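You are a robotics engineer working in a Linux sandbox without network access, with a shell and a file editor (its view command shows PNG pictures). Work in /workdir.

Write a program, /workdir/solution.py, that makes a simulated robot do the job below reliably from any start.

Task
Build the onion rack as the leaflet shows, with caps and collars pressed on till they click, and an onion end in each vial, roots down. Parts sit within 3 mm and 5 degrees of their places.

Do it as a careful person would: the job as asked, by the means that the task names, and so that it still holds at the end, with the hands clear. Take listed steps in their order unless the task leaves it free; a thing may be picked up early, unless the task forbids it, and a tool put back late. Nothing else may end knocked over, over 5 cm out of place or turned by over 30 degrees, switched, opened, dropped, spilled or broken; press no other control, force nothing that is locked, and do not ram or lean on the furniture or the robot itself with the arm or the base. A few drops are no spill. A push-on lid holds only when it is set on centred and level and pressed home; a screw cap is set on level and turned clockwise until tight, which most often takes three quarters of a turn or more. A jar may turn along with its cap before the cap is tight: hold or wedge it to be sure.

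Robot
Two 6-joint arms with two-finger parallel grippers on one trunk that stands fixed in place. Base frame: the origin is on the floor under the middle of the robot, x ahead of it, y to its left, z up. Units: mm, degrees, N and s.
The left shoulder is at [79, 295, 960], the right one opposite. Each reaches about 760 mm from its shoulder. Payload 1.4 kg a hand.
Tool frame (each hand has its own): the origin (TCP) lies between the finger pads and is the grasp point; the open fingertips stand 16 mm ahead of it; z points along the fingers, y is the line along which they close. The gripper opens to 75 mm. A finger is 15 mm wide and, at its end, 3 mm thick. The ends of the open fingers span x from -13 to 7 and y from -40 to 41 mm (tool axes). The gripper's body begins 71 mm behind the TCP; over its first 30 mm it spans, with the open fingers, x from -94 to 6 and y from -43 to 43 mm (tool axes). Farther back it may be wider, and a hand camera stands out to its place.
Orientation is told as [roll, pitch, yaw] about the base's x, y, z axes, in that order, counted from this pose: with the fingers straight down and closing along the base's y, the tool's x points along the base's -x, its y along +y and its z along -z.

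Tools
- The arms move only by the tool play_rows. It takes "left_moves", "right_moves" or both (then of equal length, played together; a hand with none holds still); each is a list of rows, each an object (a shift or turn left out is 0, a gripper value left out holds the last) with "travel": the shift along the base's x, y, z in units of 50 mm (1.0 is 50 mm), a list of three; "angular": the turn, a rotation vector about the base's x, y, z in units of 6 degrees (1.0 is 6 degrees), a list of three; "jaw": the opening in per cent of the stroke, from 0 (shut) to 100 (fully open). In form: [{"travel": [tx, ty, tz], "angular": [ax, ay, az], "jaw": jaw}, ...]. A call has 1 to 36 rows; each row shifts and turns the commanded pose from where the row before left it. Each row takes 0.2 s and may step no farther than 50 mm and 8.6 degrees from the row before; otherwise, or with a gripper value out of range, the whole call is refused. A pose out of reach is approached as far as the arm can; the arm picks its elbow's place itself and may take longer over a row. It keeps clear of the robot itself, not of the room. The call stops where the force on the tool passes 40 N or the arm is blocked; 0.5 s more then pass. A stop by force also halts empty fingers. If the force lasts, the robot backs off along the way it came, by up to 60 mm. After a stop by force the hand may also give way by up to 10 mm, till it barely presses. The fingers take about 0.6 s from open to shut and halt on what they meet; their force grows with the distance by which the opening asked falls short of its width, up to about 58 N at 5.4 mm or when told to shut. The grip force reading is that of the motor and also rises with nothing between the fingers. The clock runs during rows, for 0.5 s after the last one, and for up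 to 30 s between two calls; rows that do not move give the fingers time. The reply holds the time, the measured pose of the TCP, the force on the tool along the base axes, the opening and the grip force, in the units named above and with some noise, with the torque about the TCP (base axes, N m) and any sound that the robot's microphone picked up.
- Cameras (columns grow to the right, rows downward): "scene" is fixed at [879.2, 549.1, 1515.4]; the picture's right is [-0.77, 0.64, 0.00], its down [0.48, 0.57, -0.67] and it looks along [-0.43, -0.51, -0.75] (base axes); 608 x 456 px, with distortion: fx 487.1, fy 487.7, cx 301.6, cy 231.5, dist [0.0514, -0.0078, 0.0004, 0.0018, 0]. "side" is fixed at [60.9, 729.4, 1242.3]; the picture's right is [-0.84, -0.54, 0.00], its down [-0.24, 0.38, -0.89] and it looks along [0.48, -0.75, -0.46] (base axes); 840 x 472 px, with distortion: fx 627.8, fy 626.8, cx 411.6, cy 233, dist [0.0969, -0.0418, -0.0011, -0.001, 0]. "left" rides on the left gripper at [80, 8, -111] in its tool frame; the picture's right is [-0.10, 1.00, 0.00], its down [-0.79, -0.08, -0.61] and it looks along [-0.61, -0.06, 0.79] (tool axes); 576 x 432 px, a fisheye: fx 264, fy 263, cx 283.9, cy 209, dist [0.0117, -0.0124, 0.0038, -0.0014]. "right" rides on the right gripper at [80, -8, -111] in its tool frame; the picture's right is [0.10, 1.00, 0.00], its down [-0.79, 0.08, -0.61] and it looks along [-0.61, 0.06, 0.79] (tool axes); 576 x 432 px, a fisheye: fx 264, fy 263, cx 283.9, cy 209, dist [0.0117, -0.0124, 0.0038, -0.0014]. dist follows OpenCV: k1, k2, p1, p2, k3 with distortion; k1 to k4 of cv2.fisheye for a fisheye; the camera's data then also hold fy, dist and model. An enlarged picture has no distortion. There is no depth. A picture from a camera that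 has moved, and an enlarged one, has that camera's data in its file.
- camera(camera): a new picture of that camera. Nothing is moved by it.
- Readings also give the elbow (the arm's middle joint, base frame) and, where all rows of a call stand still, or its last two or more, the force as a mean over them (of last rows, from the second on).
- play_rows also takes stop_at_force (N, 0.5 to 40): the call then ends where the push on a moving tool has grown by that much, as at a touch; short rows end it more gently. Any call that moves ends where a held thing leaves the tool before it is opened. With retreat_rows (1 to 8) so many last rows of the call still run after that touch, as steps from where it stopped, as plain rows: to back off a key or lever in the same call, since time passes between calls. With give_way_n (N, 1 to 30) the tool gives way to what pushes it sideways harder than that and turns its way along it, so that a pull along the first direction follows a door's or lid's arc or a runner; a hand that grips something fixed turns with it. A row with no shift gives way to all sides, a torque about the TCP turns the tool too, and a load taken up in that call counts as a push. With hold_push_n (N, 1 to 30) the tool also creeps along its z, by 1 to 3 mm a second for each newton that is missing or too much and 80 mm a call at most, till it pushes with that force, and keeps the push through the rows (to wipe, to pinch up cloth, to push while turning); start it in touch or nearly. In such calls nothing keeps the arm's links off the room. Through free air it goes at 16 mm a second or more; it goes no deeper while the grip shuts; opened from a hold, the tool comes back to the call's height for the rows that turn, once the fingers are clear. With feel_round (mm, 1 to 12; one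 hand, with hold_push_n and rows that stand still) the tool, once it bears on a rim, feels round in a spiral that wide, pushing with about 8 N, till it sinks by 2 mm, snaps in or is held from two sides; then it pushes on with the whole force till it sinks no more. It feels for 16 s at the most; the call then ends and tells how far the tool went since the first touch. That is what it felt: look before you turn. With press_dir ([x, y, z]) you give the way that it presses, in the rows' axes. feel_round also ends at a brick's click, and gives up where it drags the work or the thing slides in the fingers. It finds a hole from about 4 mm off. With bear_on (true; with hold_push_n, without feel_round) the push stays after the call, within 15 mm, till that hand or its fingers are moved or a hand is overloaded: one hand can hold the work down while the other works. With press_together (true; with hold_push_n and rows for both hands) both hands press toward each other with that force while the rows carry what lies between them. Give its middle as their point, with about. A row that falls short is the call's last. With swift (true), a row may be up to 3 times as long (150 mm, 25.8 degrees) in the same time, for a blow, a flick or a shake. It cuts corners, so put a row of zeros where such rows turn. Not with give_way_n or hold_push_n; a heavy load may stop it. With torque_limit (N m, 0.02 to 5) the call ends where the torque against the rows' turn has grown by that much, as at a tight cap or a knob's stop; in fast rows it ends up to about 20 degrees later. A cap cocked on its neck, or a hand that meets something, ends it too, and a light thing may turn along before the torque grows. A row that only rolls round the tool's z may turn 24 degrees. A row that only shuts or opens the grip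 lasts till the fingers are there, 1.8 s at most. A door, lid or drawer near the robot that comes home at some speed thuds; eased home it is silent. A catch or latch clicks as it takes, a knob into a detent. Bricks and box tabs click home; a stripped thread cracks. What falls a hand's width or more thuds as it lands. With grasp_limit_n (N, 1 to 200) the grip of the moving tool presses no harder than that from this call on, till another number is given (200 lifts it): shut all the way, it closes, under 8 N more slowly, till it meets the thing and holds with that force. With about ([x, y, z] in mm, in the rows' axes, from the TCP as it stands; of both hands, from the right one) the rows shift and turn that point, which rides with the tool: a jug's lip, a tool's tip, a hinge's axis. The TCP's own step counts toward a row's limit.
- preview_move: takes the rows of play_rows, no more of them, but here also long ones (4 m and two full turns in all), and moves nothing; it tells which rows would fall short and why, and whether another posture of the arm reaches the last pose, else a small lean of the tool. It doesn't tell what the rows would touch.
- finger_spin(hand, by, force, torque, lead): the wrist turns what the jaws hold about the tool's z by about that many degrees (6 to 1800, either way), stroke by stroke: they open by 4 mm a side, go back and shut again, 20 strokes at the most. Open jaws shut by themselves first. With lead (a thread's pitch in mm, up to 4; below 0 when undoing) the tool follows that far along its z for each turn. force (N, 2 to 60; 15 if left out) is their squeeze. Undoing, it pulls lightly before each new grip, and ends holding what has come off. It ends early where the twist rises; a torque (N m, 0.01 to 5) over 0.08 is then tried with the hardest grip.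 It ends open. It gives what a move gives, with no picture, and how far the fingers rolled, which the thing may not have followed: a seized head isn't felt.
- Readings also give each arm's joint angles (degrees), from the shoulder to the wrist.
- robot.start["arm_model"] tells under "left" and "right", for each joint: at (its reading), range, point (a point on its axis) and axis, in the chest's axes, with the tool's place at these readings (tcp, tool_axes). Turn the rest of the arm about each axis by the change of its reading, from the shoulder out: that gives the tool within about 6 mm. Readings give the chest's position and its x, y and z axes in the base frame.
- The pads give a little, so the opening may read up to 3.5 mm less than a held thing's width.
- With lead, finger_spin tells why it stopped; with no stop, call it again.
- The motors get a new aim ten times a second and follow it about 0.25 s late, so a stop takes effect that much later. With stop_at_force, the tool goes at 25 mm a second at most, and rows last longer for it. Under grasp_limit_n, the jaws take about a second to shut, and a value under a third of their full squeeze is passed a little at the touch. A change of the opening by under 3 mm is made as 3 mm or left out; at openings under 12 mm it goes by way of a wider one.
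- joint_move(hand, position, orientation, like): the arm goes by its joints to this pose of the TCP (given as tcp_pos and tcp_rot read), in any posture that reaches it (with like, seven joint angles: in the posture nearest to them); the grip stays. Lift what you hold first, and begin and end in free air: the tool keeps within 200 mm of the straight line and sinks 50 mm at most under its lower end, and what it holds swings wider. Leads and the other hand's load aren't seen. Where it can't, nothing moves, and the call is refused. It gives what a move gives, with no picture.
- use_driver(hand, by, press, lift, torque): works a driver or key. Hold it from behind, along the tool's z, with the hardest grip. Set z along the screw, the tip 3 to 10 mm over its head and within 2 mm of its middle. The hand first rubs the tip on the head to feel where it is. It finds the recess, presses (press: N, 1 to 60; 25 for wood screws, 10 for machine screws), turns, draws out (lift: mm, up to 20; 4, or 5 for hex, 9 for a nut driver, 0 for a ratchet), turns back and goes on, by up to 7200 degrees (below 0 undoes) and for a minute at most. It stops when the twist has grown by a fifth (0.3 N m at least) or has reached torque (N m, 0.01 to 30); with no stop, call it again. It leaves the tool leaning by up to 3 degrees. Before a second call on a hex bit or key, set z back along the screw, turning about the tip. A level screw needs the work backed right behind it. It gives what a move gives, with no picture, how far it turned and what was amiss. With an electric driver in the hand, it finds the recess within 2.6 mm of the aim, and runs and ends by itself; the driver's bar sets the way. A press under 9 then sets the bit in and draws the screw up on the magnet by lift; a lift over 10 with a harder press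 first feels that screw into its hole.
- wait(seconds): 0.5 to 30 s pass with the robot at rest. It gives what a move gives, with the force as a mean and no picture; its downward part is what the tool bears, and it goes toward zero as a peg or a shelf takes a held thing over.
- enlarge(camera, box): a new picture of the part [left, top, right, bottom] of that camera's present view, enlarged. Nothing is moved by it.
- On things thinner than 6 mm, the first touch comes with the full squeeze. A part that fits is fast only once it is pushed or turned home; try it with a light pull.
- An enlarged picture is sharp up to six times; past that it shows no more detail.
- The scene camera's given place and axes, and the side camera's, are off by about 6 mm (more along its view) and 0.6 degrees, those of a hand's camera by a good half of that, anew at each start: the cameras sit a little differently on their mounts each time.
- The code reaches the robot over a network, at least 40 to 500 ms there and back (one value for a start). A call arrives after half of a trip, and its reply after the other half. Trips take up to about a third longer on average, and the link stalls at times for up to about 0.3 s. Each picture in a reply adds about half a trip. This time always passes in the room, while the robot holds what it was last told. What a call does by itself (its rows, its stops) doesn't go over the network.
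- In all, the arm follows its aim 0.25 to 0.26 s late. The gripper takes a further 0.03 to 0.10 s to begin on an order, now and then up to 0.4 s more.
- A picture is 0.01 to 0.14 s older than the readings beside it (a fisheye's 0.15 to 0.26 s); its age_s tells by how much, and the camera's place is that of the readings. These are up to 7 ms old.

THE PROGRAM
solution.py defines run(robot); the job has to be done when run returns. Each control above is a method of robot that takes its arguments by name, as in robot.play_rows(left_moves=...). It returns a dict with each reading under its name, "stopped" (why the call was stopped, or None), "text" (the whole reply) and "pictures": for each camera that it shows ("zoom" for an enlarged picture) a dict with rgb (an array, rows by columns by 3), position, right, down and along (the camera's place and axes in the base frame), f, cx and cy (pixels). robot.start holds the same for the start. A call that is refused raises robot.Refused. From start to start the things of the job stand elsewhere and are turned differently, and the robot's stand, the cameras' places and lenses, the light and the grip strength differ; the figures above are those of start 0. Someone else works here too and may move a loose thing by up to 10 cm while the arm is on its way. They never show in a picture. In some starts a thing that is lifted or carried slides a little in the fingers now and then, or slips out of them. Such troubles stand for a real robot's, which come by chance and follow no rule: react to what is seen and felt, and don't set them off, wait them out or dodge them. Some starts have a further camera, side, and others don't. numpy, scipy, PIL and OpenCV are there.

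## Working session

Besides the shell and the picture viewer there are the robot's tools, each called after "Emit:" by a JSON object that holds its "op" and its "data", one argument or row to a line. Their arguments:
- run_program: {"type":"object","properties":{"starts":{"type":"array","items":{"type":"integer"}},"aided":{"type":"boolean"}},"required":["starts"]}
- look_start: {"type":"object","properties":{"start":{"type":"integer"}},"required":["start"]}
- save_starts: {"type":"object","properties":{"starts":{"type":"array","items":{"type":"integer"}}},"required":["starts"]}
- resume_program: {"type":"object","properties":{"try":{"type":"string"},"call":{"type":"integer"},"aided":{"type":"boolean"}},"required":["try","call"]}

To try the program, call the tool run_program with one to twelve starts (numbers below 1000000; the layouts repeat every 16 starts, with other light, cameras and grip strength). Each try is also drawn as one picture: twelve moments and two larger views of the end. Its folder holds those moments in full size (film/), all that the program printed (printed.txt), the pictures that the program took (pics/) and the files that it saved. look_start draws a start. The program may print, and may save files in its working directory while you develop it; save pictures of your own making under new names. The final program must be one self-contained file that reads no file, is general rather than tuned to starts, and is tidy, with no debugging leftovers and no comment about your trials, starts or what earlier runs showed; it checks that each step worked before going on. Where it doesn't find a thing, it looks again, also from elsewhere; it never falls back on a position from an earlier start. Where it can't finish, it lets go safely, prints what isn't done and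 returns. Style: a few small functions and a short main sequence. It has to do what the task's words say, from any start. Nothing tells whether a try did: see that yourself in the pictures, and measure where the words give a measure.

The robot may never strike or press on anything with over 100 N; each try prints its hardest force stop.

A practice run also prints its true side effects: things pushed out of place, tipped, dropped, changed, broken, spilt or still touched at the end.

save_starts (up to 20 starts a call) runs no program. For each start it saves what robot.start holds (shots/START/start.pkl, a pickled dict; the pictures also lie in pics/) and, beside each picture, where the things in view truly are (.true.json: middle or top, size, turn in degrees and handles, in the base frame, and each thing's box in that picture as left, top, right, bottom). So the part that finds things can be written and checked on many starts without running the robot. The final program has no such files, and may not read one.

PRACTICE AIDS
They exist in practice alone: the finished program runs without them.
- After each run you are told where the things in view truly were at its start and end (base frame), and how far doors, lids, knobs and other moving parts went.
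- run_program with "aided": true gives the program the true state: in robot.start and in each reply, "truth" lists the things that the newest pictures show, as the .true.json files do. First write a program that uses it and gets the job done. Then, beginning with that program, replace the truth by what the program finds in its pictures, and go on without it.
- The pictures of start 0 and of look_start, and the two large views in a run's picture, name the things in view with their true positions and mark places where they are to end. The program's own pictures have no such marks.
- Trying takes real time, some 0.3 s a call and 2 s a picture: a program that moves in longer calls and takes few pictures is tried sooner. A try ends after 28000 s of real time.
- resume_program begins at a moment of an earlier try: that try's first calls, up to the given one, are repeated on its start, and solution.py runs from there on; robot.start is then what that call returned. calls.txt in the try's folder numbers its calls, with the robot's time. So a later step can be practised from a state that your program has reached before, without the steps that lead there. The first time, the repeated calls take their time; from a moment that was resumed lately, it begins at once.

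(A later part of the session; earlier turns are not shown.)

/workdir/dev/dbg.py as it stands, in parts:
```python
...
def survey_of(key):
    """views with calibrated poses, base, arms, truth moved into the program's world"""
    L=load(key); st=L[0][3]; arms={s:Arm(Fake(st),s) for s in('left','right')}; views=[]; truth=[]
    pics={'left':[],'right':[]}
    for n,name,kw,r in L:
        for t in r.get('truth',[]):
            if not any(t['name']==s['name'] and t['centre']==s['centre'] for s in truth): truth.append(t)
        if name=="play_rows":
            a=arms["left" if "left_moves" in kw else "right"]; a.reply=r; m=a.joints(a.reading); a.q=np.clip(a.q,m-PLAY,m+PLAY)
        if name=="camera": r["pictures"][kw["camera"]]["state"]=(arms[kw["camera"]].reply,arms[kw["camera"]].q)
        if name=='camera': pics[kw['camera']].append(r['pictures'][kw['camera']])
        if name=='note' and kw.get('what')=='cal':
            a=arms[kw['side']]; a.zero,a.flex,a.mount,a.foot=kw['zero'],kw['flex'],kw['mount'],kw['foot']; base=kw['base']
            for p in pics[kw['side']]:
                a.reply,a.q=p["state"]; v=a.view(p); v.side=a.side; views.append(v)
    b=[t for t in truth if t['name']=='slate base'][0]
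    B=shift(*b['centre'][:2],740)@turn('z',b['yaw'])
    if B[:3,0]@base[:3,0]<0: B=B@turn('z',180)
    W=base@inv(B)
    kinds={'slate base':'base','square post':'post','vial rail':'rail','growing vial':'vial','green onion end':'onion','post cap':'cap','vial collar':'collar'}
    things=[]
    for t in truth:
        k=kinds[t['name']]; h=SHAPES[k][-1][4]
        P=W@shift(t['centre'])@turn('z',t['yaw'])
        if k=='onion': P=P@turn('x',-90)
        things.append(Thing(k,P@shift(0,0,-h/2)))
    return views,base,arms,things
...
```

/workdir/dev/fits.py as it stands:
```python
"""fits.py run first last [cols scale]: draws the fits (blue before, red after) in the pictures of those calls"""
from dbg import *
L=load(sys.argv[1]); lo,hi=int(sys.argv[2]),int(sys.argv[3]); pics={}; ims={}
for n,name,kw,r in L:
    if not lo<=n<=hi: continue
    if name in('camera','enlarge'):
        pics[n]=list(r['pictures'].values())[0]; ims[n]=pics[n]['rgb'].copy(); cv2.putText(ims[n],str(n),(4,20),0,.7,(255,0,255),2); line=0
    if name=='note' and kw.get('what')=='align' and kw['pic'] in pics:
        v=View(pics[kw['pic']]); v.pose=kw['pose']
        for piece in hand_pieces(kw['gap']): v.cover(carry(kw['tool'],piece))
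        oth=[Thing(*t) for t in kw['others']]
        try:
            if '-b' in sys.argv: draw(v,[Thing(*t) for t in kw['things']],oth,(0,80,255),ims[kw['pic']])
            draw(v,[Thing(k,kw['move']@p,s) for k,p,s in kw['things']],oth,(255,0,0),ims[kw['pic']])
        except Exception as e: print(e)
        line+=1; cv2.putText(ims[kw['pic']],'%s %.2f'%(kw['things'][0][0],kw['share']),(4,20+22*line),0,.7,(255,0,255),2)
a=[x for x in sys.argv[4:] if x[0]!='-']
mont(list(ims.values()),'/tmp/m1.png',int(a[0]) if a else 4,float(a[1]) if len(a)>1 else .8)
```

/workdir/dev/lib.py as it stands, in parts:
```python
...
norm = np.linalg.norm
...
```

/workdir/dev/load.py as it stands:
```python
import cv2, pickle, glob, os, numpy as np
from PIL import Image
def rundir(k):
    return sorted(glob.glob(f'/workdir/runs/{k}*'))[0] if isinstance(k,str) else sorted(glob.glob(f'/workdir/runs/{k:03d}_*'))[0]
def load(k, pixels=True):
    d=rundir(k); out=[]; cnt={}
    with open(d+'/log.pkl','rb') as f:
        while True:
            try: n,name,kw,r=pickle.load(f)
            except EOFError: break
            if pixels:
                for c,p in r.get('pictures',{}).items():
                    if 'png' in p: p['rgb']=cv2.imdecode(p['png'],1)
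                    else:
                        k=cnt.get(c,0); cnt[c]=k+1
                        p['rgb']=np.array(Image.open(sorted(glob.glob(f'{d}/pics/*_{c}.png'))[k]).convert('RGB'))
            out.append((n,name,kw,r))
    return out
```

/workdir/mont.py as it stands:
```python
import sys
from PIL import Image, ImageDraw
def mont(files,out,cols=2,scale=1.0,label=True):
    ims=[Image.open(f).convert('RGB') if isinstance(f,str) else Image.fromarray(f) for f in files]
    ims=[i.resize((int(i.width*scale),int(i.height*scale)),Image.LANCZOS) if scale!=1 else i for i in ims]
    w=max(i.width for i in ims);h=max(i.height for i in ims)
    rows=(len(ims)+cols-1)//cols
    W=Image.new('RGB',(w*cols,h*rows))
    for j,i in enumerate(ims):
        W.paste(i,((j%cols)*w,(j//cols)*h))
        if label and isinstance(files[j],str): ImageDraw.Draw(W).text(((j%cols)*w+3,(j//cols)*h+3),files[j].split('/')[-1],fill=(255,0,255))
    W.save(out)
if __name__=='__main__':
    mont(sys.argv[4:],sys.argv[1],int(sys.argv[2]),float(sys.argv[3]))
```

```bash
cd /workdir/dev && python3 - <<'EOF'
from dbg import *
L=load('013_start19',False)
for n,name,kw,r in L:
    if name=='play_rows' and 136<n<145: print(n,[ (k,v) for k,v in r.items() if not k.startswith(('left','right','chest','text','pict','clock'))],r['right_tcp_pos'],r['right_ft_force'])
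print([r['text'] for n,name,kw,r in L if n==139 and name!='note'][0][:400])
for n,name,kw,r in L:
    if name!='note' and any(w in r.get('text','') for w in('sound','click','thud','heard')): print(n,[l for l in r['text'].split('\n') if any(w in l for w in('sound','click','thud','heard'))])
L=load('013_start24',False)
for n,name,kw,r in L:
    if name=='enlarge' and n>50: print(n,[(t['centre'],t['yaw'],t.get('tilt')) for t in r['truth'] if 'square' in t['name'] and t['centre'][1]<-100])
EOF
python3 fits.py 013_start24 43 65 5 0.6; cp /tmp/m1.png /tmp/a.png; python3 fits.py 013_start17 79 95 5 0.6; cp /tmp/m1.png /tmp/b.png; python3 fits.py 013_start19 100 146 4 0.8;  cp /tmp/m1.png /tmp/c.png
```

```text
137 [('stopped', None), ('truth', [{'name': 'slate base', 'centre': [483.0, -128.0, 754.0], 'size': [310.0, 90.0, 28.0], 'yaw': -92.0, 'tilt': 0, 'foot_top_z': [740.0, 768.0]}, {'name': 'square post', 'centre': [478.0, -260.0, 794.0], 'size': [26.0, 26.0, 80.0], 'yaw': 178.0, 'tilt': 1, 'foot_top_z': [754.0, 834.0]}, {'name': 'square post', 'centre': [488.0, 4.0, 794.0], 'size': [26.0, 26.0, 80.0], 'yaw': 88.0, 'tilt': 0, 'foot_top_z': [754.0, 834.0]}, {'name': 'vial rail', 'centre': [482.0, -128.0, 818.0], 'size': [304.0, 50.0, 12.0], 'yaw': 88.0, 'tilt': 0, 'foot_top_z': [812.0, 824.0]}, {'name': 'growing vial', 'centre': [351.0, 276.0, 784.0], 'size': [32.0, 32.0, 88.0], 'yaw': -133.0, 'tilt': 0, 'foot_top_z': [740.0, 828.0]}, {'name': 'green onion end', 'centre': [588.0, -384.0, 759.0], 'size': [12.0, 12.0, 135.0], 'yaw': -92.0, 'tilt': 90, 'foot_top_z': [751.0, 767.0]}, {'name': 'growing vial', 'centre': [355.0, 55.0, 784.0], 'size': [32.0, 32.0, 88.0], 'yaw': -64.0, 'tilt': 0, 'foot_top_z': [740.0, 828.0]}, {'name': 'green onion end', 'centre': [587.0, -424.0, 759.0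], 'size': [12.0, 12.0, 135.0], 'yaw': -92.0, 'tilt': 90, 'foot_top_z': [751.0, 767.0]}, {'name': 'growing vial', 'centre': [390.0, 163.0, 784.0], 'size': [32.0, 32.0, 88.0], 'yaw': 159.0, 'tilt': 0, 'foot_top_z': [740.0, 828.0]}, {'name': 'green onion end', 'centre': [586.0, -464.0, 759.0], 'size': [12.0, 12.0, 135.0], 'yaw': -92.0, 'tilt': 90, 'foot_top_z': [751.0, 767.0]}, {'name': 'growing vial', 'centre': [452.0, 159.0, 784.0], 'size': [32.0, 32.0, 88.0], 'yaw': 176.0, 'tilt': 0, 'foot_top_z': [740.0, 828.0]}, {'name': 'green onion end', 'centre': [585.0, -504.0, 759.0], 'size': [12.0, 12.0, 135.0], 'yaw': -92.0, 'tilt': 90, 'foot_top_z': [751.0, 767.0]}, {'name': 'post cap', 'centre': [478.0, -261.0, 835.0], 'size': [24.0, 24.0, 18.0], 'yaw': 48.0, 'tilt': 0, 'foot_top_z': [825.0, 844.0]}, {'name': 'post cap', 'centre': [707.0, 155.0, 749.0], 'size': [24.0, 24.0, 18.0], 'yaw': 95.0, 'tilt': 0, 'foot_top_z': [740.0, 758.0]}, {'name': 'vial collar', 'centre': [473.0, -534.0, 749.0], 'size': [34.0, 34.0, 19.0], 'yaw': -103.0, 'tilt': 0, 'foot_top_z': [740.0, 759.0]}, {'name': 'vial collar', 'centre': [461.0, -407.0, 749.0], 'size': [34.0, 34.0, 19.0], 'yaw': -41.0, 'tilt': 0, 'foot_top_z': [740.0, 759.0]}])] [473.3, -261.8, 843.1] [1.3, 0.6, 3.3]
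138 [('stopped', None), ('truth', [{'name': 'slate base', 'centre': [483.0, -128.0, 754.0], 'size': [310.0, 90.0, 28.0], 'yaw': -92.0, 'tilt': 0, 'foot_top_z': [740.0, 768.0]}, {'name': 'square post', 'centre': [478.0, -260.0, 794.0], 'size': [26.0, 26.0, 80.0], 'yaw': 178.0, 'tilt': 0, 'foot_top_z': [754.0, 834.0]}, {'name': 'square post', 'centre': [488.0, 4.0, 794.0], 'size': [26.0, 26.0, 80.0], 'yaw': 88.0, 'tilt': 0, 'foot_top_z': [754.0, 834.0]}, {'name': 'vial rail', 'centre': [482.0, -128.0, 818.0], 'size': [304.0, 50.0, 12.0], 'yaw': 88.0, 'tilt': 0, 'foot_top_z': [812.0, 824.0]}, {'name': 'growing vial', 'centre': [351.0, 276.0, 784.0], 'size': [32.0, 32.0, 88.0], 'yaw': -133.0, 'tilt': 0, 'foot_top_z': [740.0, 828.0]}, {'name': 'green onion end', 'centre': [588.0, -384.0, 759.0], 'size': [12.0, 12.0, 135.0], 'yaw': -92.0, 'tilt': 90, 'foot_top_z': [751.0, 767.0]}, {'name': 'growing vial', 'centre': [355.0, 55.0, 784.0], 'size': [32.0, 32.0, 88.0], 'yaw': -64.0, 'tilt': 0, 'foot_top_z': [740.0, 828.0]}, {'name': 'green onion end', 'centre': [587.0, -424.0, 759.0], 'size': [12.0, 12.0, 135.0], 'yaw': -92.0, 'tilt': 90, 'foot_top_z': [751.0, 767.0]}, {'name': 'growing vial', 'centre': [390.0, 163.0, 784.0], 'size': [32.0, 32.0, 88.0], 'yaw': 159.0, 'tilt': 0, 'foot_top_z': [740.0, 828.0]}, {'name': 'green onion end', 'centre': [586.0, -464.0, 759.0], 'size': [12.0, 12.0, 135.0], 'yaw': -92.0, 'tilt': 90, 'foot_top_z': [751.0, 767.0]}, {'name': 'growing vial', 'centre': [452.0, 159.0, 784.0], 'size': [32.0, 32.0, 88.0], 'yaw': 176.0, 'tilt': 0, 'foot_top_z': [740.0, 828.0]}, {'name': 'green onion end', 'centre': [585.0, -504.0, 759.0], 'size': [12.0, 12.0, 135.0], 'yaw': -92.0, 'tilt': 90, 'foot_top_z': [751.0, 767.0]}, {'name': 'post cap', 'centre': [478.0, -261.0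, 834.0], 'size': [24.0, 24.0, 18.0], 'yaw': 48.0, 'tilt': 0, 'foot_top_z': [825.0, 843.0]}, {'name': 'post cap', 'centre': [707.0, 155.0, 749.0], 'size': [24.0, 24.0, 18.0], 'yaw': 95.0, 'tilt': 0, 'foot_top_z': [740.0, 758.0]}, {'name': 'vial collar', 'centre': [473.0, -534.0, 749.0], 'size': [34.0, 34.0, 19.0], 'yaw': -103.0, 'tilt': 0, 'foot_top_z': [740.0, 759.0]}, {'name': 'vial collar', 'centre': [461.0, -407.0, 749.0], 'size': [34.0, 34.0, 19.0], 'yaw': -41.0, 'tilt': 0, 'foot_top_z': [740.0, 759.0]}])] [472.2, -263.4, 841.1] [0.5, 1.0, 9.9]
139 [('stopped', None), ('heard', 'snap'), ('truth', [{'name': 'slate base', 'centre': [483.0, -128.0, 754.0], 'size': [310.0, 90.0, 28.0], 'yaw': -92.0, 'tilt': 0, 'foot_top_z': [740.0, 768.0]}, {'name': 'square post', 'centre': [478.0, -260.0, 794.0], 'size': [26.0, 26.0, 80.0], 'yaw': 178.0, 'tilt': 0, 'foot_top_z': [754.0, 834.0]}, {'name': 'square post', 'centre': [488.0, 4.0, 794.0], 'size': [26.0, 26.0, 80.0], 'yaw': 88.0, 'tilt': 0, 'foot_top_z': [754.0, 834.0]}, {'name': 'vial rail', 'centre': [482.0, -128.0, 818.0], 'size': [304.0, 50.0, 12.0], 'yaw': 88.0, 'tilt': 0, 'foot_top_z': [812.0, 824.0]}, {'name': 'growing vial', 'centre': [351.0, 276.0, 784.0], 'size': [32.0, 32.0, 88.0], 'yaw': -133.0, 'tilt': 0, 'foot_top_z': [740.0, 828.0]}, {'name': 'green onion end', 'centre': [588.0, -384.0, 759.0], 'size': [12.0, 12.0, 135.0], 'yaw': -92.0, 'tilt': 90, 'foot_top_z': [751.0, 767.0]}, {'name': 'growing vial', 'centre': [355.0, 55.0, 784.0], 'size': [32.0, 32.0, 88.0], 'yaw': -64.0, 'tilt': 0, 'foot_top_z': [740.0, 828.0]}, {'name': 'green onion end', 'centre': [587.0, -424.0, 759.0], 'size': [12.0, 12.0, 135.0], 'yaw': -92.0, 'tilt': 90, 'foot_top_z': [751.0, 767.0]}, {'name': 'growing vial', 'centre': [390.0, 163.0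, 784.0], 'size': [32.0, 32.0, 88.0], 'yaw': 159.0, 'tilt': 0, 'foot_top_z': [740.0, 828.0]}, {'name': 'green onion end', 'centre': [586.0, -464.0, 759.0], 'size': [12.0, 12.0, 135.0], 'yaw': -92.0, 'tilt': 90, 'foot_top_z': [751.0, 767.0]}, {'name': 'growing vial', 'centre': [452.0, 159.0, 784.0], 'size': [32.0, 32.0, 88.0], 'yaw': 176.0, 'tilt': 0, 'foot_top_z': [740.0, 828.0]}, {'name': 'green onion end', 'centre': [585.0, -504.0, 759.0], 'size': [12.0, 12.0, 135.0], 'yaw': -92.0, 'tilt': 90, 'foot_top_z': [751.0, 767.0]}, {'name': 'post cap', 'centre': [478.0, -260.0, 833.0], 'size': [24.0, 24.0, 18.0], 'yaw': 48.0, 'tilt': 0, 'foot_top_z': [824.0, 842.0]}, {'name': 'post cap', 'centre': [707.0, 155.0, 749.0], 'size': [24.0, 24.0, 18.0], 'yaw': 95.0, 'tilt': 0, 'foot_top_z': [740.0, 758.0]}, {'name': 'vial collar', 'centre': [473.0, -534.0, 749.0], 'size': [34.0, 34.0, 19.0], 'yaw': -103.0, 'tilt': 0, 'foot_top_z': [740.0, 759.0]}, {'name': 'vial collar', 'centre': [461.0, -407.0, 749.0], 'size': [34.0, 34.0, 19.0], 'yaw': -41.0, 'tilt': 0, 'foot_top_z': [740.0, 759.0]}])] [469.9, -263.5, 838.1] [0.6, 0.3, 18.5]
140 [('stopped', None), ('truth', [{'name': 'slate base', 'centre': [483.0, -128.0, 754.0], 'size': [310.0, 90.0, 28.0], 'yaw': -92.0, 'tilt': 0, 'foot_top_z': [740.0, 768.0]}, {'name': 'square post', 'centre': [478.0, -260.0, 794.0], 'size': [26.0, 26.0, 80.0], 'yaw': 178.0, 'tilt': 0, 'foot_top_z': [754.0, 834.0]}, {'name': 'square post', 'centre': [488.0, 4.0, 794.0], 'size': [26.0, 26.0, 80.0], 'yaw': 88.0, 'tilt': 0, 'foot_top_z': [754.0, 834.0]}, {'name': 'vial rail', 'centre': [482.0, -128.0, 818.0], 'size': [304.0, 50.0, 12.0], 'yaw': 88.0, 'tilt': 0, 'foot_top_z': [812.0, 824.0]}, {'name': 'growing vial', 'centre': [351.0, 276.0, 784.0], 'size': [32.0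, 32.0, 88.0], 'yaw': -133.0, 'tilt': 0, 'foot_top_z': [740.0, 828.0]}, {'name': 'green onion end', 'centre': [588.0, -384.0, 759.0], 'size': [12.0, 12.0, 135.0], 'yaw': -92.0, 'tilt': 90, 'foot_top_z': [751.0, 767.0]}, {'name': 'growing vial', 'centre': [355.0, 55.0, 784.0], 'size': [32.0, 32.0, 88.0], 'yaw': -64.0, 'tilt': 0, 'foot_top_z': [740.0, 828.0]}, {'name': 'green onion end', 'centre': [587.0, -424.0, 759.0], 'size': [12.0, 12.0, 135.0], 'yaw': -92.0, 'tilt': 90, 'foot_top_z': [751.0, 767.0]}, {'name': 'growing vial', 'centre': [390.0, 163.0, 784.0], 'size': [32.0, 32.0, 88.0], 'yaw': 159.0, 'tilt': 0, 'foot_top_z': [740.0, 828.0]}, {'name': 'green onion end', 'centre': [586.0, -464.0, 759.0], 'size': [12.0, 12.0, 135.0], 'yaw': -92.0, 'tilt': 90, 'foot_top_z': [751.0, 767.0]}, {'name': 'growing vial', 'centre': [452.0, 159.0, 784.0], 'size': [32.0, 32.0, 88.0], 'yaw': 176.0, 'tilt': 0, 'foot_top_z': [740.0, 828.0]}, {'name': 'green onion end', 'centre': [585.0, -504.0, 759.0], 'size': [12.0, 12.0, 135.0], 'yaw': -92.0, 'tilt': 90, 'foot_top_z': [751.0, 767.0]}, {'name': 'post cap', 'centre': [478.0, -260.0, 833.0], 'size': [24.0, 24.0, 18.0], 'yaw': 48.0, 'tilt': 0, 'foot_top_z': [824.0, 842.0]}, {'name': 'post cap', 'centre': [707.0, 155.0, 749.0], 'size': [24.0, 24.0, 18.0], 'yaw': 95.0, 'tilt': 0, 'foot_top_z': [740.0, 758.0]}, {'name': 'vial collar', 'centre': [473.0, -534.0, 749.0], 'size': [34.0, 34.0, 19.0], 'yaw': -103.0, 'tilt': 0, 'foot_top_z': [740.0, 759.0]}, {'name': 'vial collar', 'centre': [461.0, -407.0, 749.0], 'size': [34.0, 34.0, 19.0], 'yaw': -41.0, 'tilt': 0, 'foot_top_z': [740.0, 759.0]}])] [465.3, -264.4, 831.1] [1.5, 1.4, 22.6]
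141 [('stopped', None), ('truth', [{'name': 'slate base', 'centre': [483.0, -128.0, 754.0], 'size': [310.0, 90.0, 28.0], 'yaw': -92.0, 'tilt': 0, 'foot_top_z': [740.0, 768.0]}, {'name': 'square post', 'centre': [478.0, -260.0, 794.0], 'size': [26.0, 26.0, 80.0], 'yaw': 178.0, 'tilt': 0, 'foot_top_z': [754.0, 834.0]}, {'name': 'square post', 'centre': [488.0, 4.0, 794.0], 'size': [26.0, 26.0, 80.0], 'yaw': 88.0, 'tilt': 0, 'foot_top_z': [754.0, 834.0]}, {'name': 'vial rail', 'centre': [482.0, -128.0, 818.0], 'size': [304.0, 50.0, 12.0], 'yaw': 88.0, 'tilt': 0, 'foot_top_z': [812.0, 824.0]}, {'name': 'growing vial', 'centre': [351.0, 276.0, 784.0], 'size': [32.0, 32.0, 88.0], 'yaw': -133.0, 'tilt': 0, 'foot_top_z': [740.0, 828.0]}, {'name': 'green onion end', 'centre': [588.0, -384.0, 759.0], 'size': [12.0, 12.0, 135.0], 'yaw': -92.0, 'tilt': 90, 'foot_top_z': [751.0, 767.0]}, {'name': 'growing vial', 'centre': [355.0, 55.0, 784.0], 'size': [32.0, 32.0, 88.0], 'yaw': -64.0, 'tilt': 0, 'foot_top_z': [740.0, 828.0]}, {'name': 'green onion end', 'centre': [587.0, -424.0, 759.0], 'size': [12.0, 12.0, 135.0], 'yaw': -92.0, 'tilt': 90, 'foot_top_z': [751.0, 767.0]}, {'name': 'growing vial', 'centre': [390.0, 163.0, 784.0], 'size': [32.0, 32.0, 88.0], 'yaw': 159.0, 'tilt': 0, 'foot_top_z': [740.0, 828.0]}, {'name': 'green onion end', 'centre': [586.0, -464.0, 759.0], 'size': [12.0, 12.0, 135.0], 'yaw': -92.0, 'tilt': 90, 'foot_top_z': [751.0, 767.0]}, {'name': 'growing vial', 'centre': [452.0, 159.0, 784.0], 'size': [32.0, 32.0, 88.0], 'yaw': 176.0, 'tilt': 0, 'foot_top_z': [740.0, 828.0]}, {'name': 'green onion end', 'centre': [585.0, -504.0, 759.0], 'size': [12.0, 12.0, 135.0], 'yaw': -92.0, 'tilt': 90, 'foot_top_z': [751.0, 767.0]}, {'name': 'post cap', 'centre': [478.0, -260.0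, 833.0], 'size': [24.0, 24.0, 18.0], 'yaw': 48.0, 'tilt': 0, 'foot_top_z': [824.0, 842.0]}, {'name': 'post cap', 'centre': [707.0, 155.0, 749.0], 'size': [24.0, 24.0, 18.0], 'yaw': 95.0, 'tilt': 0, 'foot_top_z': [740.0, 758.0]}, {'name': 'vial collar', 'centre': [473.0, -534.0, 749.0], 'size': [34.0, 34.0, 19.0], 'yaw': -103.0, 'tilt': 0, 'foot_top_z': [740.0, 759.0]}, {'name': 'vial collar', 'centre': [461.0, -407.0, 749.0], 'size': [34.0, 34.0, 19.0], 'yaw': -41.0, 'tilt': 0, 'foot_top_z': [740.0, 759.0]}])] [464.1, -264.4, 829.9] [1.9, 0.9, 27.9]
142 [('stopped', None), ('truth', [{'name': 'slate base', 'centre': [483.0, -128.0, 754.0], 'size': [310.0, 90.0, 28.0], 'yaw': -92.0, 'tilt': 0, 'foot_top_z': [740.0, 768.0]}, {'name': 'square post', 'centre': [478.0, -260.0, 794.0], 'size': [26.0, 26.0, 80.0], 'yaw': 178.0, 'tilt': 0, 'foot_top_z': [754.0, 834.0]}, {'name': 'square post', 'centre': [488.0, 4.0, 794.0], 'size': [26.0, 26.0, 80.0], 'yaw': 88.0, 'tilt': 0, 'foot_top_z': [754.0, 834.0]}, {'name': 'vial rail', 'centre': [482.0, -128.0, 818.0], 'size': [304.0, 50.0, 12.0], 'yaw': 88.0, 'tilt': 0, 'foot_top_z': [812.0, 824.0]}, {'name': 'growing vial', 'centre': [351.0, 276.0, 784.0], 'size': [32.0, 32.0, 88.0], 'yaw': -133.0, 'tilt': 0, 'foot_top_z': [740.0, 828.0]}, {'name': 'green onion end', 'centre': [588.0, -384.0, 759.0], 'size': [12.0, 12.0, 135.0], 'yaw': -92.0, 'tilt': 90, 'foot_top_z': [751.0, 767.0]}, {'name': 'growing vial', 'centre': [355.0, 55.0, 784.0], 'size': [32.0, 32.0, 88.0], 'yaw': -64.0, 'tilt': 0, 'foot_top_z': [740.0, 828.0]}, {'name': 'green onion end', 'centre': [587.0, -424.0, 759.0], 'size': [12.0, 12.0, 135.0], 'yaw': -92.0, 'tilt': 90, 'foot_top_z': [751.0, 767.0]}, {'name': 'growing vial', 'centre': [390.0, 163.0, 784.0], 'size': [32.0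, 32.0, 88.0], 'yaw': 159.0, 'tilt': 0, 'foot_top_z': [740.0, 828.0]}, {'name': 'green onion end', 'centre': [586.0, -464.0, 759.0], 'size': [12.0, 12.0, 135.0], 'yaw': -92.0, 'tilt': 90, 'foot_top_z': [751.0, 767.0]}, {'name': 'growing vial', 'centre': [452.0, 159.0, 784.0], 'size': [32.0, 32.0, 88.0], 'yaw': 176.0, 'tilt': 0, 'foot_top_z': [740.0, 828.0]}, {'name': 'green onion end', 'centre': [585.0, -504.0, 759.0], 'size': [12.0, 12.0, 135.0], 'yaw': -92.0, 'tilt': 90, 'foot_top_z': [751.0, 767.0]}, {'name': 'post cap', 'centre': [478.0, -260.0, 833.0], 'size': [24.0, 24.0, 18.0], 'yaw': 48.0, 'tilt': 0, 'foot_top_z': [824.0, 842.0]}, {'name': 'post cap', 'centre': [707.0, 155.0, 749.0], 'size': [24.0, 24.0, 18.0], 'yaw': 95.0, 'tilt': 0, 'foot_top_z': [740.0, 758.0]}, {'name': 'vial collar', 'centre': [473.0, -534.0, 749.0], 'size': [34.0, 34.0, 19.0], 'yaw': -103.0, 'tilt': 0, 'foot_top_z': [740.0, 759.0]}, {'name': 'vial collar', 'centre': [461.0, -407.0, 749.0], 'size': [34.0, 34.0, 19.0], 'yaw': -41.0, 'tilt': 0, 'foot_top_z': [740.0, 759.0]}])] [473.8, -262.3, 842.3] [1.2, 0.8, -1.4]
143 [('stopped', None), ('truth', [{'name': 'slate base', 'centre': [483.0, -128.0, 754.0], 'size': [310.0, 90.0, 28.0], 'yaw': -92.0, 'tilt': 0, 'foot_top_z': [740.0, 768.0]}, {'name': 'square post', 'centre': [478.0, -260.0, 794.0], 'size': [26.0, 26.0, 80.0], 'yaw': 178.0, 'tilt': 0, 'foot_top_z': [754.0, 834.0]}, {'name': 'square post', 'centre': [488.0, 4.0, 794.0], 'size': [26.0, 26.0, 80.0], 'yaw': 88.0, 'tilt': 0, 'foot_top_z': [754.0, 834.0]}, {'name': 'vial rail', 'centre': [483.0, -128.0, 818.0], 'size': [304.0, 50.0, 12.0], 'yaw': 88.0, 'tilt': 0, 'foot_top_z': [812.0, 824.0]}, {'name': 'growing vial', 'centre': [351.0, 276.0, 784.0], 'size': [32.0, 32.0, 88.0], 'yaw':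 -133.0, 'tilt': 0, 'foot_top_z': [740.0, 828.0]}, {'name': 'green onion end', 'centre': [588.0, -384.0, 759.0], 'size': [12.0, 12.0, 135.0], 'yaw': -92.0, 'tilt': 90, 'foot_top_z': [751.0, 767.0]}, {'name': 'growing vial', 'centre': [355.0, 55.0, 784.0], 'size': [32.0, 32.0, 88.0], 'yaw': -64.0, 'tilt': 0, 'foot_top_z': [740.0, 828.0]}, {'name': 'green onion end', 'centre': [587.0, -424.0, 759.0], 'size': [12.0, 12.0, 135.0], 'yaw': -92.0, 'tilt': 90, 'foot_top_z': [751.0, 767.0]}, {'name': 'growing vial', 'centre': [390.0, 163.0, 784.0], 'size': [32.0, 32.0, 88.0], 'yaw': 159.0, 'tilt': 0, 'foot_top_z': [740.0, 828.0]}, {'name': 'green onion end', 'centre': [586.0, -464.0, 759.0], 'size': [12.0, 12.0, 135.0], 'yaw': -92.0, 'tilt': 90, 'foot_top_z': [751.0, 767.0]}, {'name': 'growing vial', 'centre': [452.0, 159.0, 784.0], 'size': [32.0, 32.0, 88.0], 'yaw': 176.0, 'tilt': 0, 'foot_top_z': [740.0, 828.0]}, {'name': 'green onion end', 'centre': [585.0, -504.0, 759.0], 'size': [12.0, 12.0, 135.0], 'yaw': -92.0, 'tilt': 90, 'foot_top_z': [751.0, 767.0]}, {'name': 'post cap', 'centre': [478.0, -260.0, 833.0], 'size': [24.0, 24.0, 18.0], 'yaw': 48.0, 'tilt': 0, 'foot_top_z': [824.0, 843.0]}, {'name': 'post cap', 'centre': [707.0, 155.0, 749.0], 'size': [24.0, 24.0, 18.0], 'yaw': 95.0, 'tilt': 0, 'foot_top_z': [740.0, 758.0]}, {'name': 'vial collar', 'centre': [473.0, -534.0, 749.0], 'size': [34.0, 34.0, 19.0], 'yaw': -103.0, 'tilt': 0, 'foot_top_z': [740.0, 759.0]}, {'name': 'vial collar', 'centre': [461.0, -407.0, 749.0], 'size': [34.0, 34.0, 19.0], 'yaw': -41.0, 'tilt': 0, 'foot_top_z': [740.0, 759.0]}])] [474.4, -261.6, 842.6] [-4.5, -0.5, -2.4]
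144 [('stopped', None), ('truth', [{'name': 'slate base', 'centre': [483.0, -128.0, 754.0], 'size': [310.0, 90.0, 28.0], 'yaw': -92.0, 'tilt': 0, 'foot_top_z': [740.0, 768.0]}, {'name': 'square post', 'centre': [473.0, -261.0, 809.0], 'size': [26.0, 26.0, 80.0], 'yaw': 178.0, 'tilt': 1, 'foot_top_z': [769.0, 850.0]}, {'name': 'square post', 'centre': [486.0, 4.0, 794.0], 'size': [26.0, 26.0, 80.0], 'yaw': 88.0, 'tilt': 2, 'foot_top_z': [754.0, 835.0]}, {'name': 'vial rail', 'centre': [479.0, -129.0, 831.0], 'size': [304.0, 50.0, 12.0], 'yaw': 88.0, 'tilt': 1, 'foot_top_z': [822.0, 840.0]}, {'name': 'growing vial', 'centre': [351.0, 276.0, 784.0], 'size': [32.0, 32.0, 88.0], 'yaw': -133.0, 'tilt': 0, 'foot_top_z': [740.0, 828.0]}, {'name': 'green onion end', 'centre': [588.0, -384.0, 759.0], 'size': [12.0, 12.0, 135.0], 'yaw': -92.0, 'tilt': 90, 'foot_top_z': [751.0, 767.0]}, {'name': 'growing vial', 'centre': [355.0, 55.0, 784.0], 'size': [32.0, 32.0, 88.0], 'yaw': -64.0, 'tilt': 0, 'foot_top_z': [740.0, 828.0]}, {'name': 'green onion end', 'centre': [587.0, -424.0, 759.0], 'size': [12.0, 12.0, 135.0], 'yaw': -92.0, 'tilt': 90, 'foot_top_z': [751.0, 767.0]}, {'name': 'growing vial', 'centre': [390.0, 163.0, 784.0], 'size': [32.0, 32.0, 88.0], 'yaw': 159.0, 'tilt': 0, 'foot_top_z': [740.0, 828.0]}, {'name': 'green onion end', 'centre': [586.0, -464.0, 759.0], 'size': [12.0, 12.0, 135.0], 'yaw': -92.0, 'tilt': 90, 'foot_top_z': [751.0, 767.0]}, {'name': 'growing vial', 'centre': [452.0, 159.0, 784.0], 'size': [32.0, 32.0, 88.0], 'yaw': 176.0, 'tilt': 0, 'foot_top_z': [740.0, 828.0]}, {'name': 'green onion end', 'centre': [585.0, -504.0, 759.0], 'size': [12.0, 12.0, 135.0], 'yaw': -92.0, 'tilt': 90, 'foot_top_z': [751.0, 767.0]}, {'name': 'post cap', 'centre': [474.0, -261.0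, 849.0], 'size': [24.0, 24.0, 18.0], 'yaw': 48.0, 'tilt': 1, 'foot_top_z': [840.0, 858.0]}, {'name': 'post cap', 'centre': [707.0, 155.0, 749.0], 'size': [24.0, 24.0, 18.0], 'yaw': 95.0, 'tilt': 0, 'foot_top_z': [740.0, 758.0]}, {'name': 'vial collar', 'centre': [473.0, -534.0, 749.0], 'size': [34.0, 34.0, 19.0], 'yaw': -103.0, 'tilt': 0, 'foot_top_z': [740.0, 759.0]}, {'name': 'vial collar', 'centre': [461.0, -407.0, 749.0], 'size': [34.0, 34.0, 19.0], 'yaw': -41.0, 'tilt': 0, 'foot_top_z': [740.0, 759.0]}])] [470.3, -262.9, 858.8] [0.0, 1.1, -4.2]
clock: 243.8
left_tcp_pos: [259.2, 372.1, 1004.2]
left_tcp_rot: [-2.2, 0.4, -0.7]
left_ft_force: [2.4, 0.6, 0.4]
left_mean force: [1.46, 0.0, 0.23]
left_torque: [0.03, 0.02, 0.06]
left_finger_gap: 42.0
left_grip_force: 0.0
left_joint angles: [-17.7, -2.9, 0.0, 102.0, 82.0, 88.0, -18.4]
left_elbow: [65.9, 302.1, 1223.9]
right_tcp_pos: [469.9, -263.5, 838.1]
right_tcp_rot: [1.4, -32.6, 7.6]
right_ft
139 ['heard: snap']
51 [([519.0, -190.0, 833.0], -89.0, 1)]
57 [([509.0, -198.0, 818.0], -90.0, 1)]
63 [([507.0, -200.0, 819.0], -90.0, 2)]
68 [([509.0, -188.0, 818.0], -88.0, 0)]
73 [([509.0, -200.0, 819.0], -91.0, 0)]
78 [([509.0, -200.0, 817.0], -90.0, 1)]
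```

View /tmp/a.png

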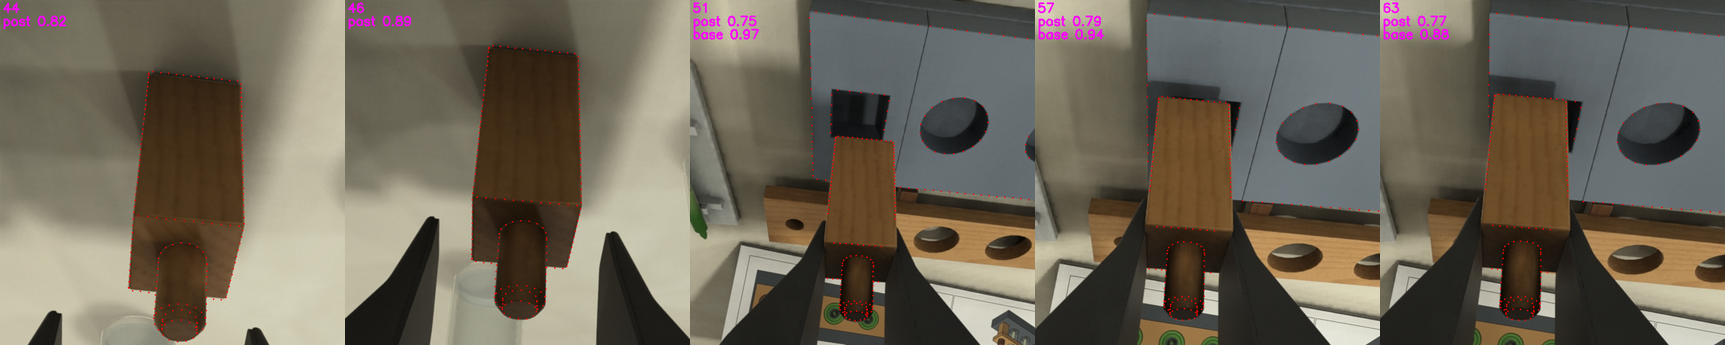

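View /tmp/b.png

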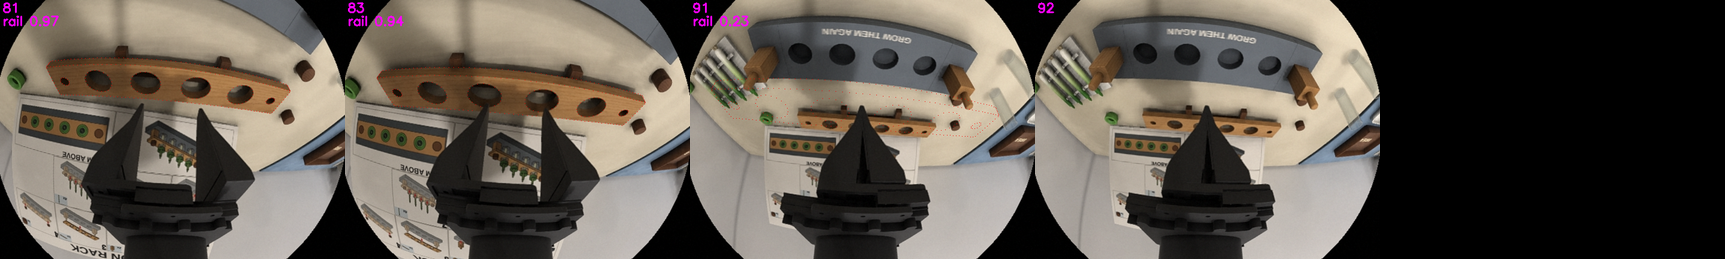

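View /tmp/c.png

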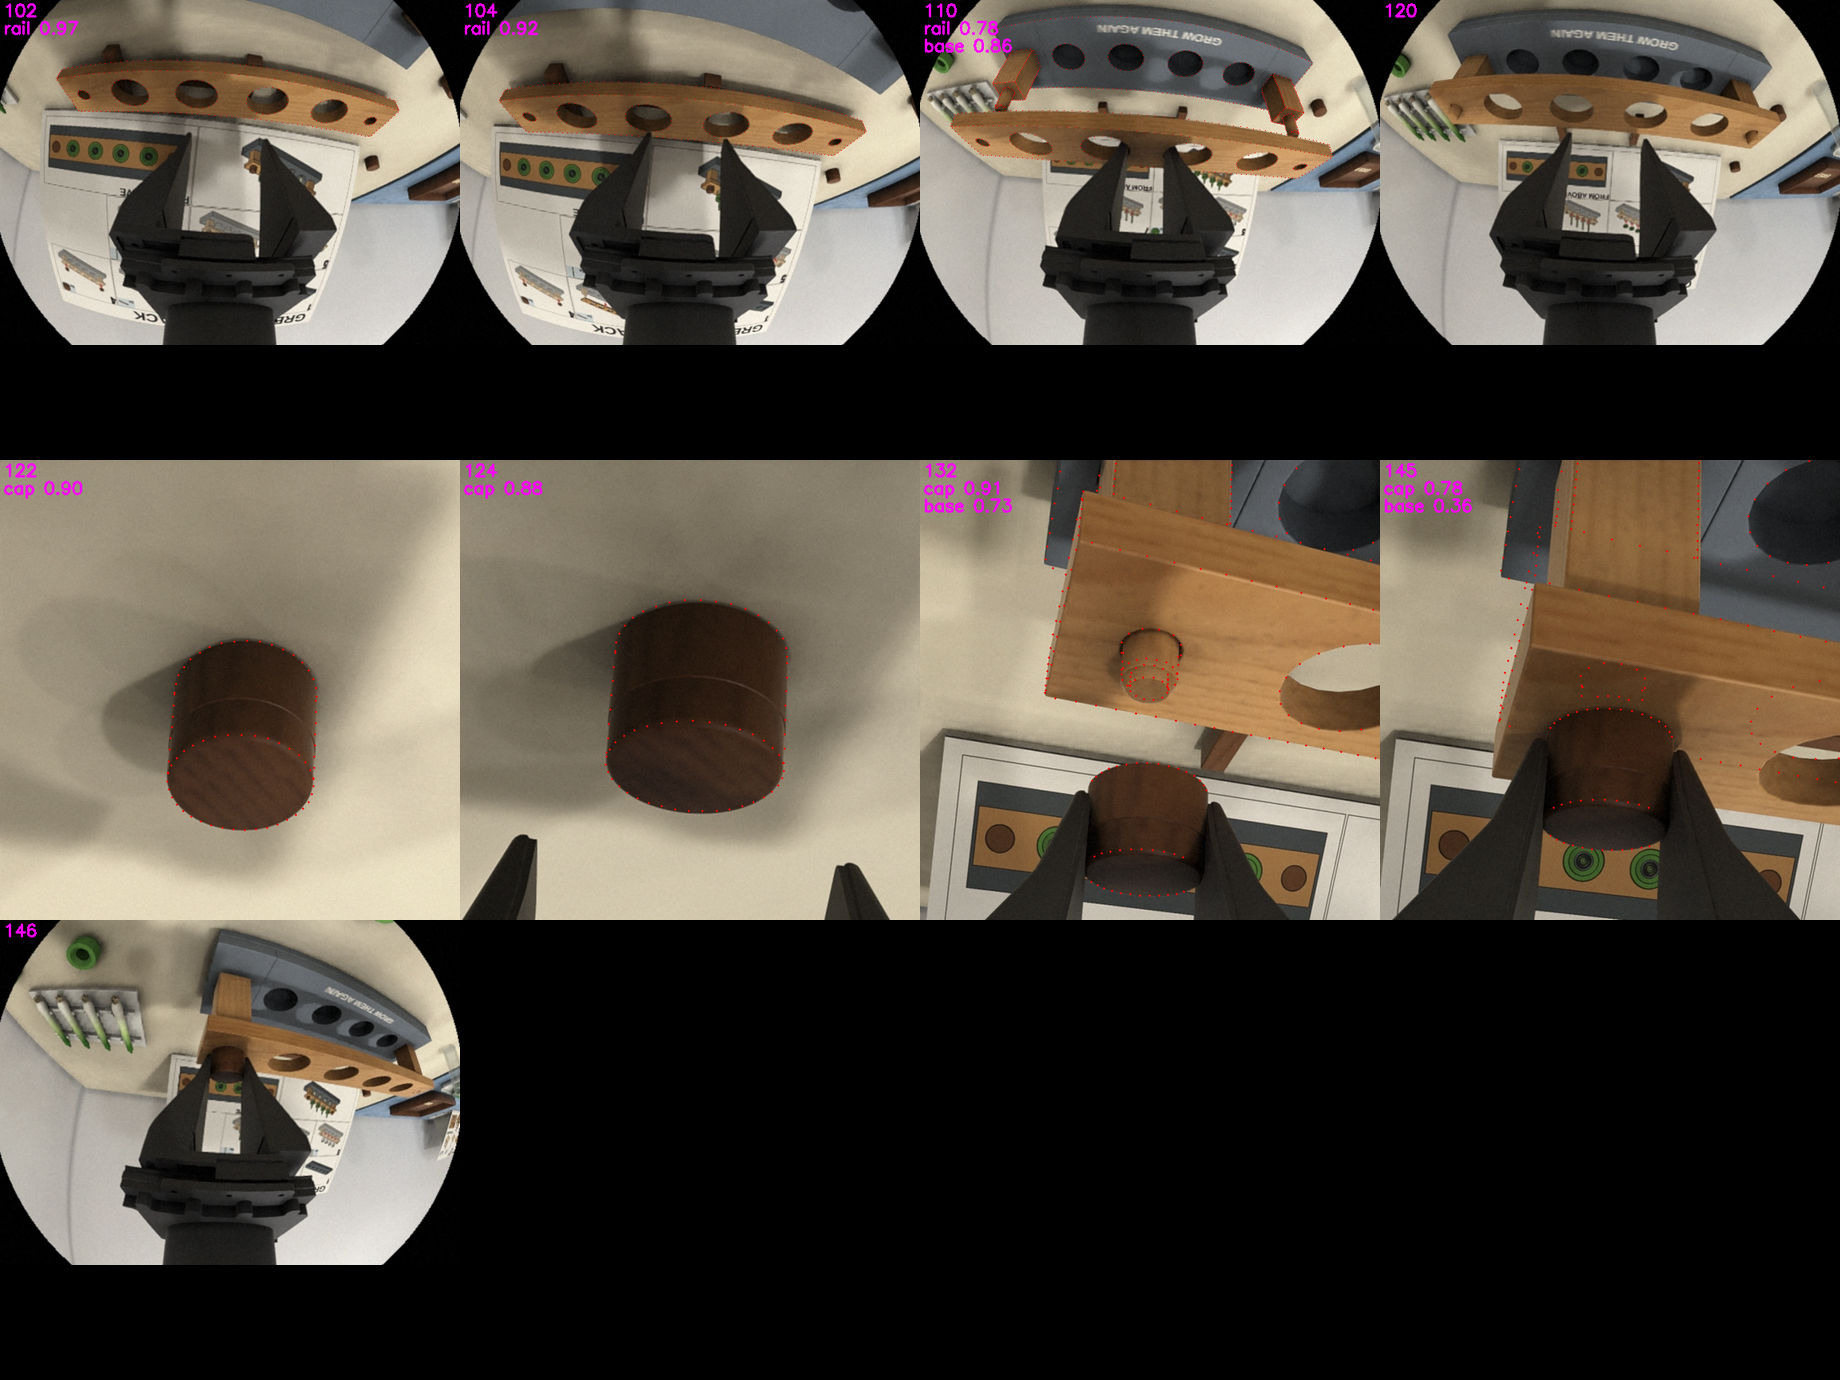

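```bash
cd /workdir/dev
cat > track.py <<'EOF'
"""track.py RUN lo hi word: the true place of the named thing nearest the working hand, call by call"""
import sys,numpy as np
from load import load
lo,hi,word=int(sys.argv[2]),int(sys.argv[3]),sys.argv[4]; side='left'
for n,name,kw,r in load(sys.argv[1],False):
    if name=='play_rows': side='left' if 'left_moves' in kw else 'right'; tcp=r[side+'_tcp_pos']
    if not lo<=n<=hi: continue
    if name=='note' and kw.get('what')=='say': print('     ',kw['text'][:140])
    if name=='note': continue
    T=sorted([t for t in r.get('truth',[]) if word in t['name']],key=lambda t:np.linalg.norm(np.subtract(t['centre'],tcp)))
    t=T and (T[0]['centre'],T[0]['yaw'],T[0]['tilt'])
    if name=='play_rows': print(n,len(kw[side+'_moves']),tcp,r[side+'_tcp_rot'],'gap',r[side+'_finger_gap'],t,r.get('heard',''),r['stopped'] or '')
    else: print(n,name,t)
EOF
python3 track.py 013_start17 80 90 rail; python3 track.py 013_start24 50 61 square;  python3 track.py 013_start22 79 100 rail; python3 fits.py 013_start22 112 114 2 0.8
```

```text
80 22 [571.6, -57.4, 826.4] [0.7, -24.7, 6.8] gap 50.0 ([573.0, -65.0, 758.0], -83.0, 0)  
81 camera ([573.0, -65.0, 758.0], -83.0, 0)
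82 7 [581.5, -58.5, 801.0] [0.8, -24.9, 6.3] gap 50.0 ([573.0, -65.0, 758.0], -83.0, 0)  
83 camera ([573.0, -65.0, 758.0], -83.0, 0)
84 6 [582.8, -59.9, 772.5] [0.9, -24.4, 5.9] gap 50.0 ([573.0, -65.0, 758.0], -83.0, 0)  
85 4 [580.9, -61.9, 773.5] [1.0, -24.0, 6.0] gap 50.0 ([573.0, -65.0, 758.0], -83.0, 0)  
86 3 [587.0, -62.8, 785.0] [0.7, -25.3, 6.0] gap 50.0 ([573.0, -65.0, 758.0], -83.0, 0)  
87 3 [582.2, -59.9, 779.9] [1.0, -24.8, 6.0] gap 50.0 ([573.0, -65.0, 758.0], -83.0, 0)  
88 6 [583.2, -58.3, 783.8] [1.4, -25.3, 5.8] gap 22.5 ([578.0, -65.0, 759.0], -83.0, 3)  
89 8 [580.9, -61.6, 808.9] [1.0, -24.4, 5.9] gap 0.0 ([600.0, -67.0, 758.0], -92.0, 0)  stopped in row 8 (right hand): the held thing left the tool; the commanded pose is now the measured one
        gap 0.0 load [-0.   0.8  0.8 -0.   0.1 -0. ]
90 13 [421.1, -81.4, 876.5] [2.5, -23.9, -2.0] gap 0.0 ([600.0, -67.0, 758.0], -92.0, 0)  
50 25 [518.9, -187.8, 851.5] [-0.1, -23.0, -0.3] gap 25.2 ([519.0, -190.0, 833.0], -89.0, 1)  
51 enlarge ([519.0, -190.0, 833.0], -89.0, 1)
        load True [-1.5  0.8  1.9  0.2  0.3 -0.6]
52 7 [512.1, -193.4, 828.1] [4.9, -25.8, -2.6] gap 25.2 ([513.0, -195.0, 809.0], -89.0, 6)  
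53 3 [512.7, -193.3, 830.5] [4.9, -26.1, -2.6] gap 25.2 ([514.0, -195.0, 812.0], -89.0, 6)  
54 19 [509.0, -192.5, 824.7] [-0.1, -21.6, -0.9] gap 25.2 ([509.0, -198.0, 808.0], -90.0, 1)  
        hook_in (14, 0) -> None [-6.1 -3.1 12.8 -0.1  0.7 -0.4] F [-4.2, -2.4, 8.1] gap 25.2
55 3 [509.7, -195.4, 826.7] [0.0, -21.7, -1.4] gap 25.2 ([509.0, -198.0, 808.0], -90.0, 1)  
56 5 [509.0, -195.9, 836.2] [-0.1, -21.6, -1.4] gap 25.2 ([508.0, -198.0, 818.0], -90.0, 1)  
57 enlarge ([509.0, -198.0, 818.0], -90.0, 1)
        load True [ 0.2 -0.1 -0.3  0.1  0.4 -0. ]
58 8 [513.7, -191.8, 836.3] [5.0, -27.0, -2.4] gap 25.2 ([515.0, -193.0, 817.0], -89.0, 6)  
59 3 [512.5, -192.7, 831.9] [5.6, -27.0, -3.3] gap 25.2 ([514.0, -194.0, 814.0], -89.0, 7)  
60 19 [507.8, -193.6, 824.7] [-0.3, -21.3, -0.7] gap 24.9 ([508.0, -199.0, 808.0], -90.0, 1)  
        hook_in (14, 1) -> None [-7.8 -4.8 11.6 -0.5  1.5 -0.4] F [-1.7, -1.6, 7.8] gap 24.9
61 3 [508.5, -197.2, 827.9] [-0.6, -21.3, -1.3] gap 24.9 ([508.0, -200.0, 809.0], -90.0, 1)  
79 19 [267.5, 378.5, 997.0] [-0.3, -0.4, -2.7] gap 42.1 ([577.0, -88.0, 758.0], -96.0, 0)  
80 22 [575.3, -85.5, 819.4] [0.1, -25.7, -3.8] gap 50.2 ([577.0, -88.0, 758.0], -96.0, 0)  
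81 camera ([577.0, -88.0, 758.0], -96.0, 0)
82 7 [573.9, -82.9, 793.9] [0.0, -25.8, -3.8] gap 50.2 ([577.0, -88.0, 758.0], -96.0, 0)  
83 camera ([577.0, -88.0, 758.0], -96.0, 0)
84 6 [574.2, -81.0, 772.4] [0.0, -26.3, -3.7] gap 50.2 ([577.0, -88.0, 758.0], -96.0, 0)  
85 6 [574.8, -80.4, 771.9] [0.1, -26.5, -3.9] gap 25.0 ([580.0, -87.0, 758.0], -96.0, 0)  
86 7 [570.5, -82.2, 788.0] [-0.7, -25.4, -3.6] gap 24.8 ([575.0, -88.0, 772.0], -96.0, 1)  
        gap 24.8 load [-0.5 -0.6  0.  -0.   0.1  0.1]
87 13 [448.4, -38.4, 874.7] [0.0, -26.3, 9.4] gap 24.8 ([454.0, -44.0, 859.0], -83.0, 1)  
88 camera ([454.0, -44.0, 859.0], -83.0, 1)
        load True [-1.9  0.2  0.4 -0.2 -0.2 -0.3]
89 6 [445.4, -34.3, 862.1] [0.6, -26.6, 9.3] gap 24.8 ([451.0, -40.0, 848.0], -83.0, 1)  
90 3 [446.7, -37.2, 859.3] [0.3, -26.3, 8.9] gap 24.7 ([450.0, -41.0, 845.0], -83.0, 1)  
91 3 [448.2, -40.1, 857.9] [0.0, -26.0, 8.7] gap 24.7 ([452.0, -44.0, 844.0], -83.0, 0)  
92 3 [447.5, -37.0, 860.4] [0.1, -26.0, 9.0] gap 24.7 ([453.0, -43.0, 845.0], -83.0, 0)  
93 8 [448.6, -34.2, 853.3] [0.6, -26.2, 8.9] gap 24.7 ([454.0, -40.0, 840.0], -83.0, 1)  
        drop_on (22, 0) -> None [ 2.5  2.2 20.1  0.3 -0.1 -0. ] F [2.2, 1.5, 6.8] gap 24.7
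94 2 [449.0, -34.6, 856.1] [0.7, -26.1, 8.9] gap 24.7 ([454.0, -39.0, 841.0], -83.0, 1)  
95 5 [449.4, -34.0, 864.3] [0.4, -25.7, 9.0] gap 24.7 ([454.0, -39.0, 849.0], -83.0, 0)  
96 camera ([454.0, -39.0, 849.0], -83.0, 0)
        load True [-0.1  0.2  0.2  0.1 -0.2  0.1]
97 4 [447.4, -37.9, 860.9] [0.3, -25.7, 9.1] gap 24.7 ([451.0, -41.0, 845.0], -83.0, 0)  
98 8 [444.1, -40.1, 842.9] [0.1, -24.7, 9.4] gap 24.7 ([448.0, -44.0, 829.0], -82.0, 1)  
        drop_on (22, 1) -> None [-3.5 -2.1  9.4 -0.4  0.8  0.2] F [-1.3, 0.0, 0.7] gap 24.7
99 6 [444.6, -39.5, 834.2] [0.0, -24.6, 9.4] gap 24.7 ([448.0, -44.0, 820.0], -83.0, 1)  
        sink (22,) -> True [-3.  -1.8  0.7 -0.5  1.   0.2] F [0.4, 0.6, 2.9] gap 24.7
100 2 [445.1, -39.0, 835.5] [0.2, -24.7, 9.5] gap 24.7 ([449.0, -43.0, 820.0], -82.0, 1)  
```

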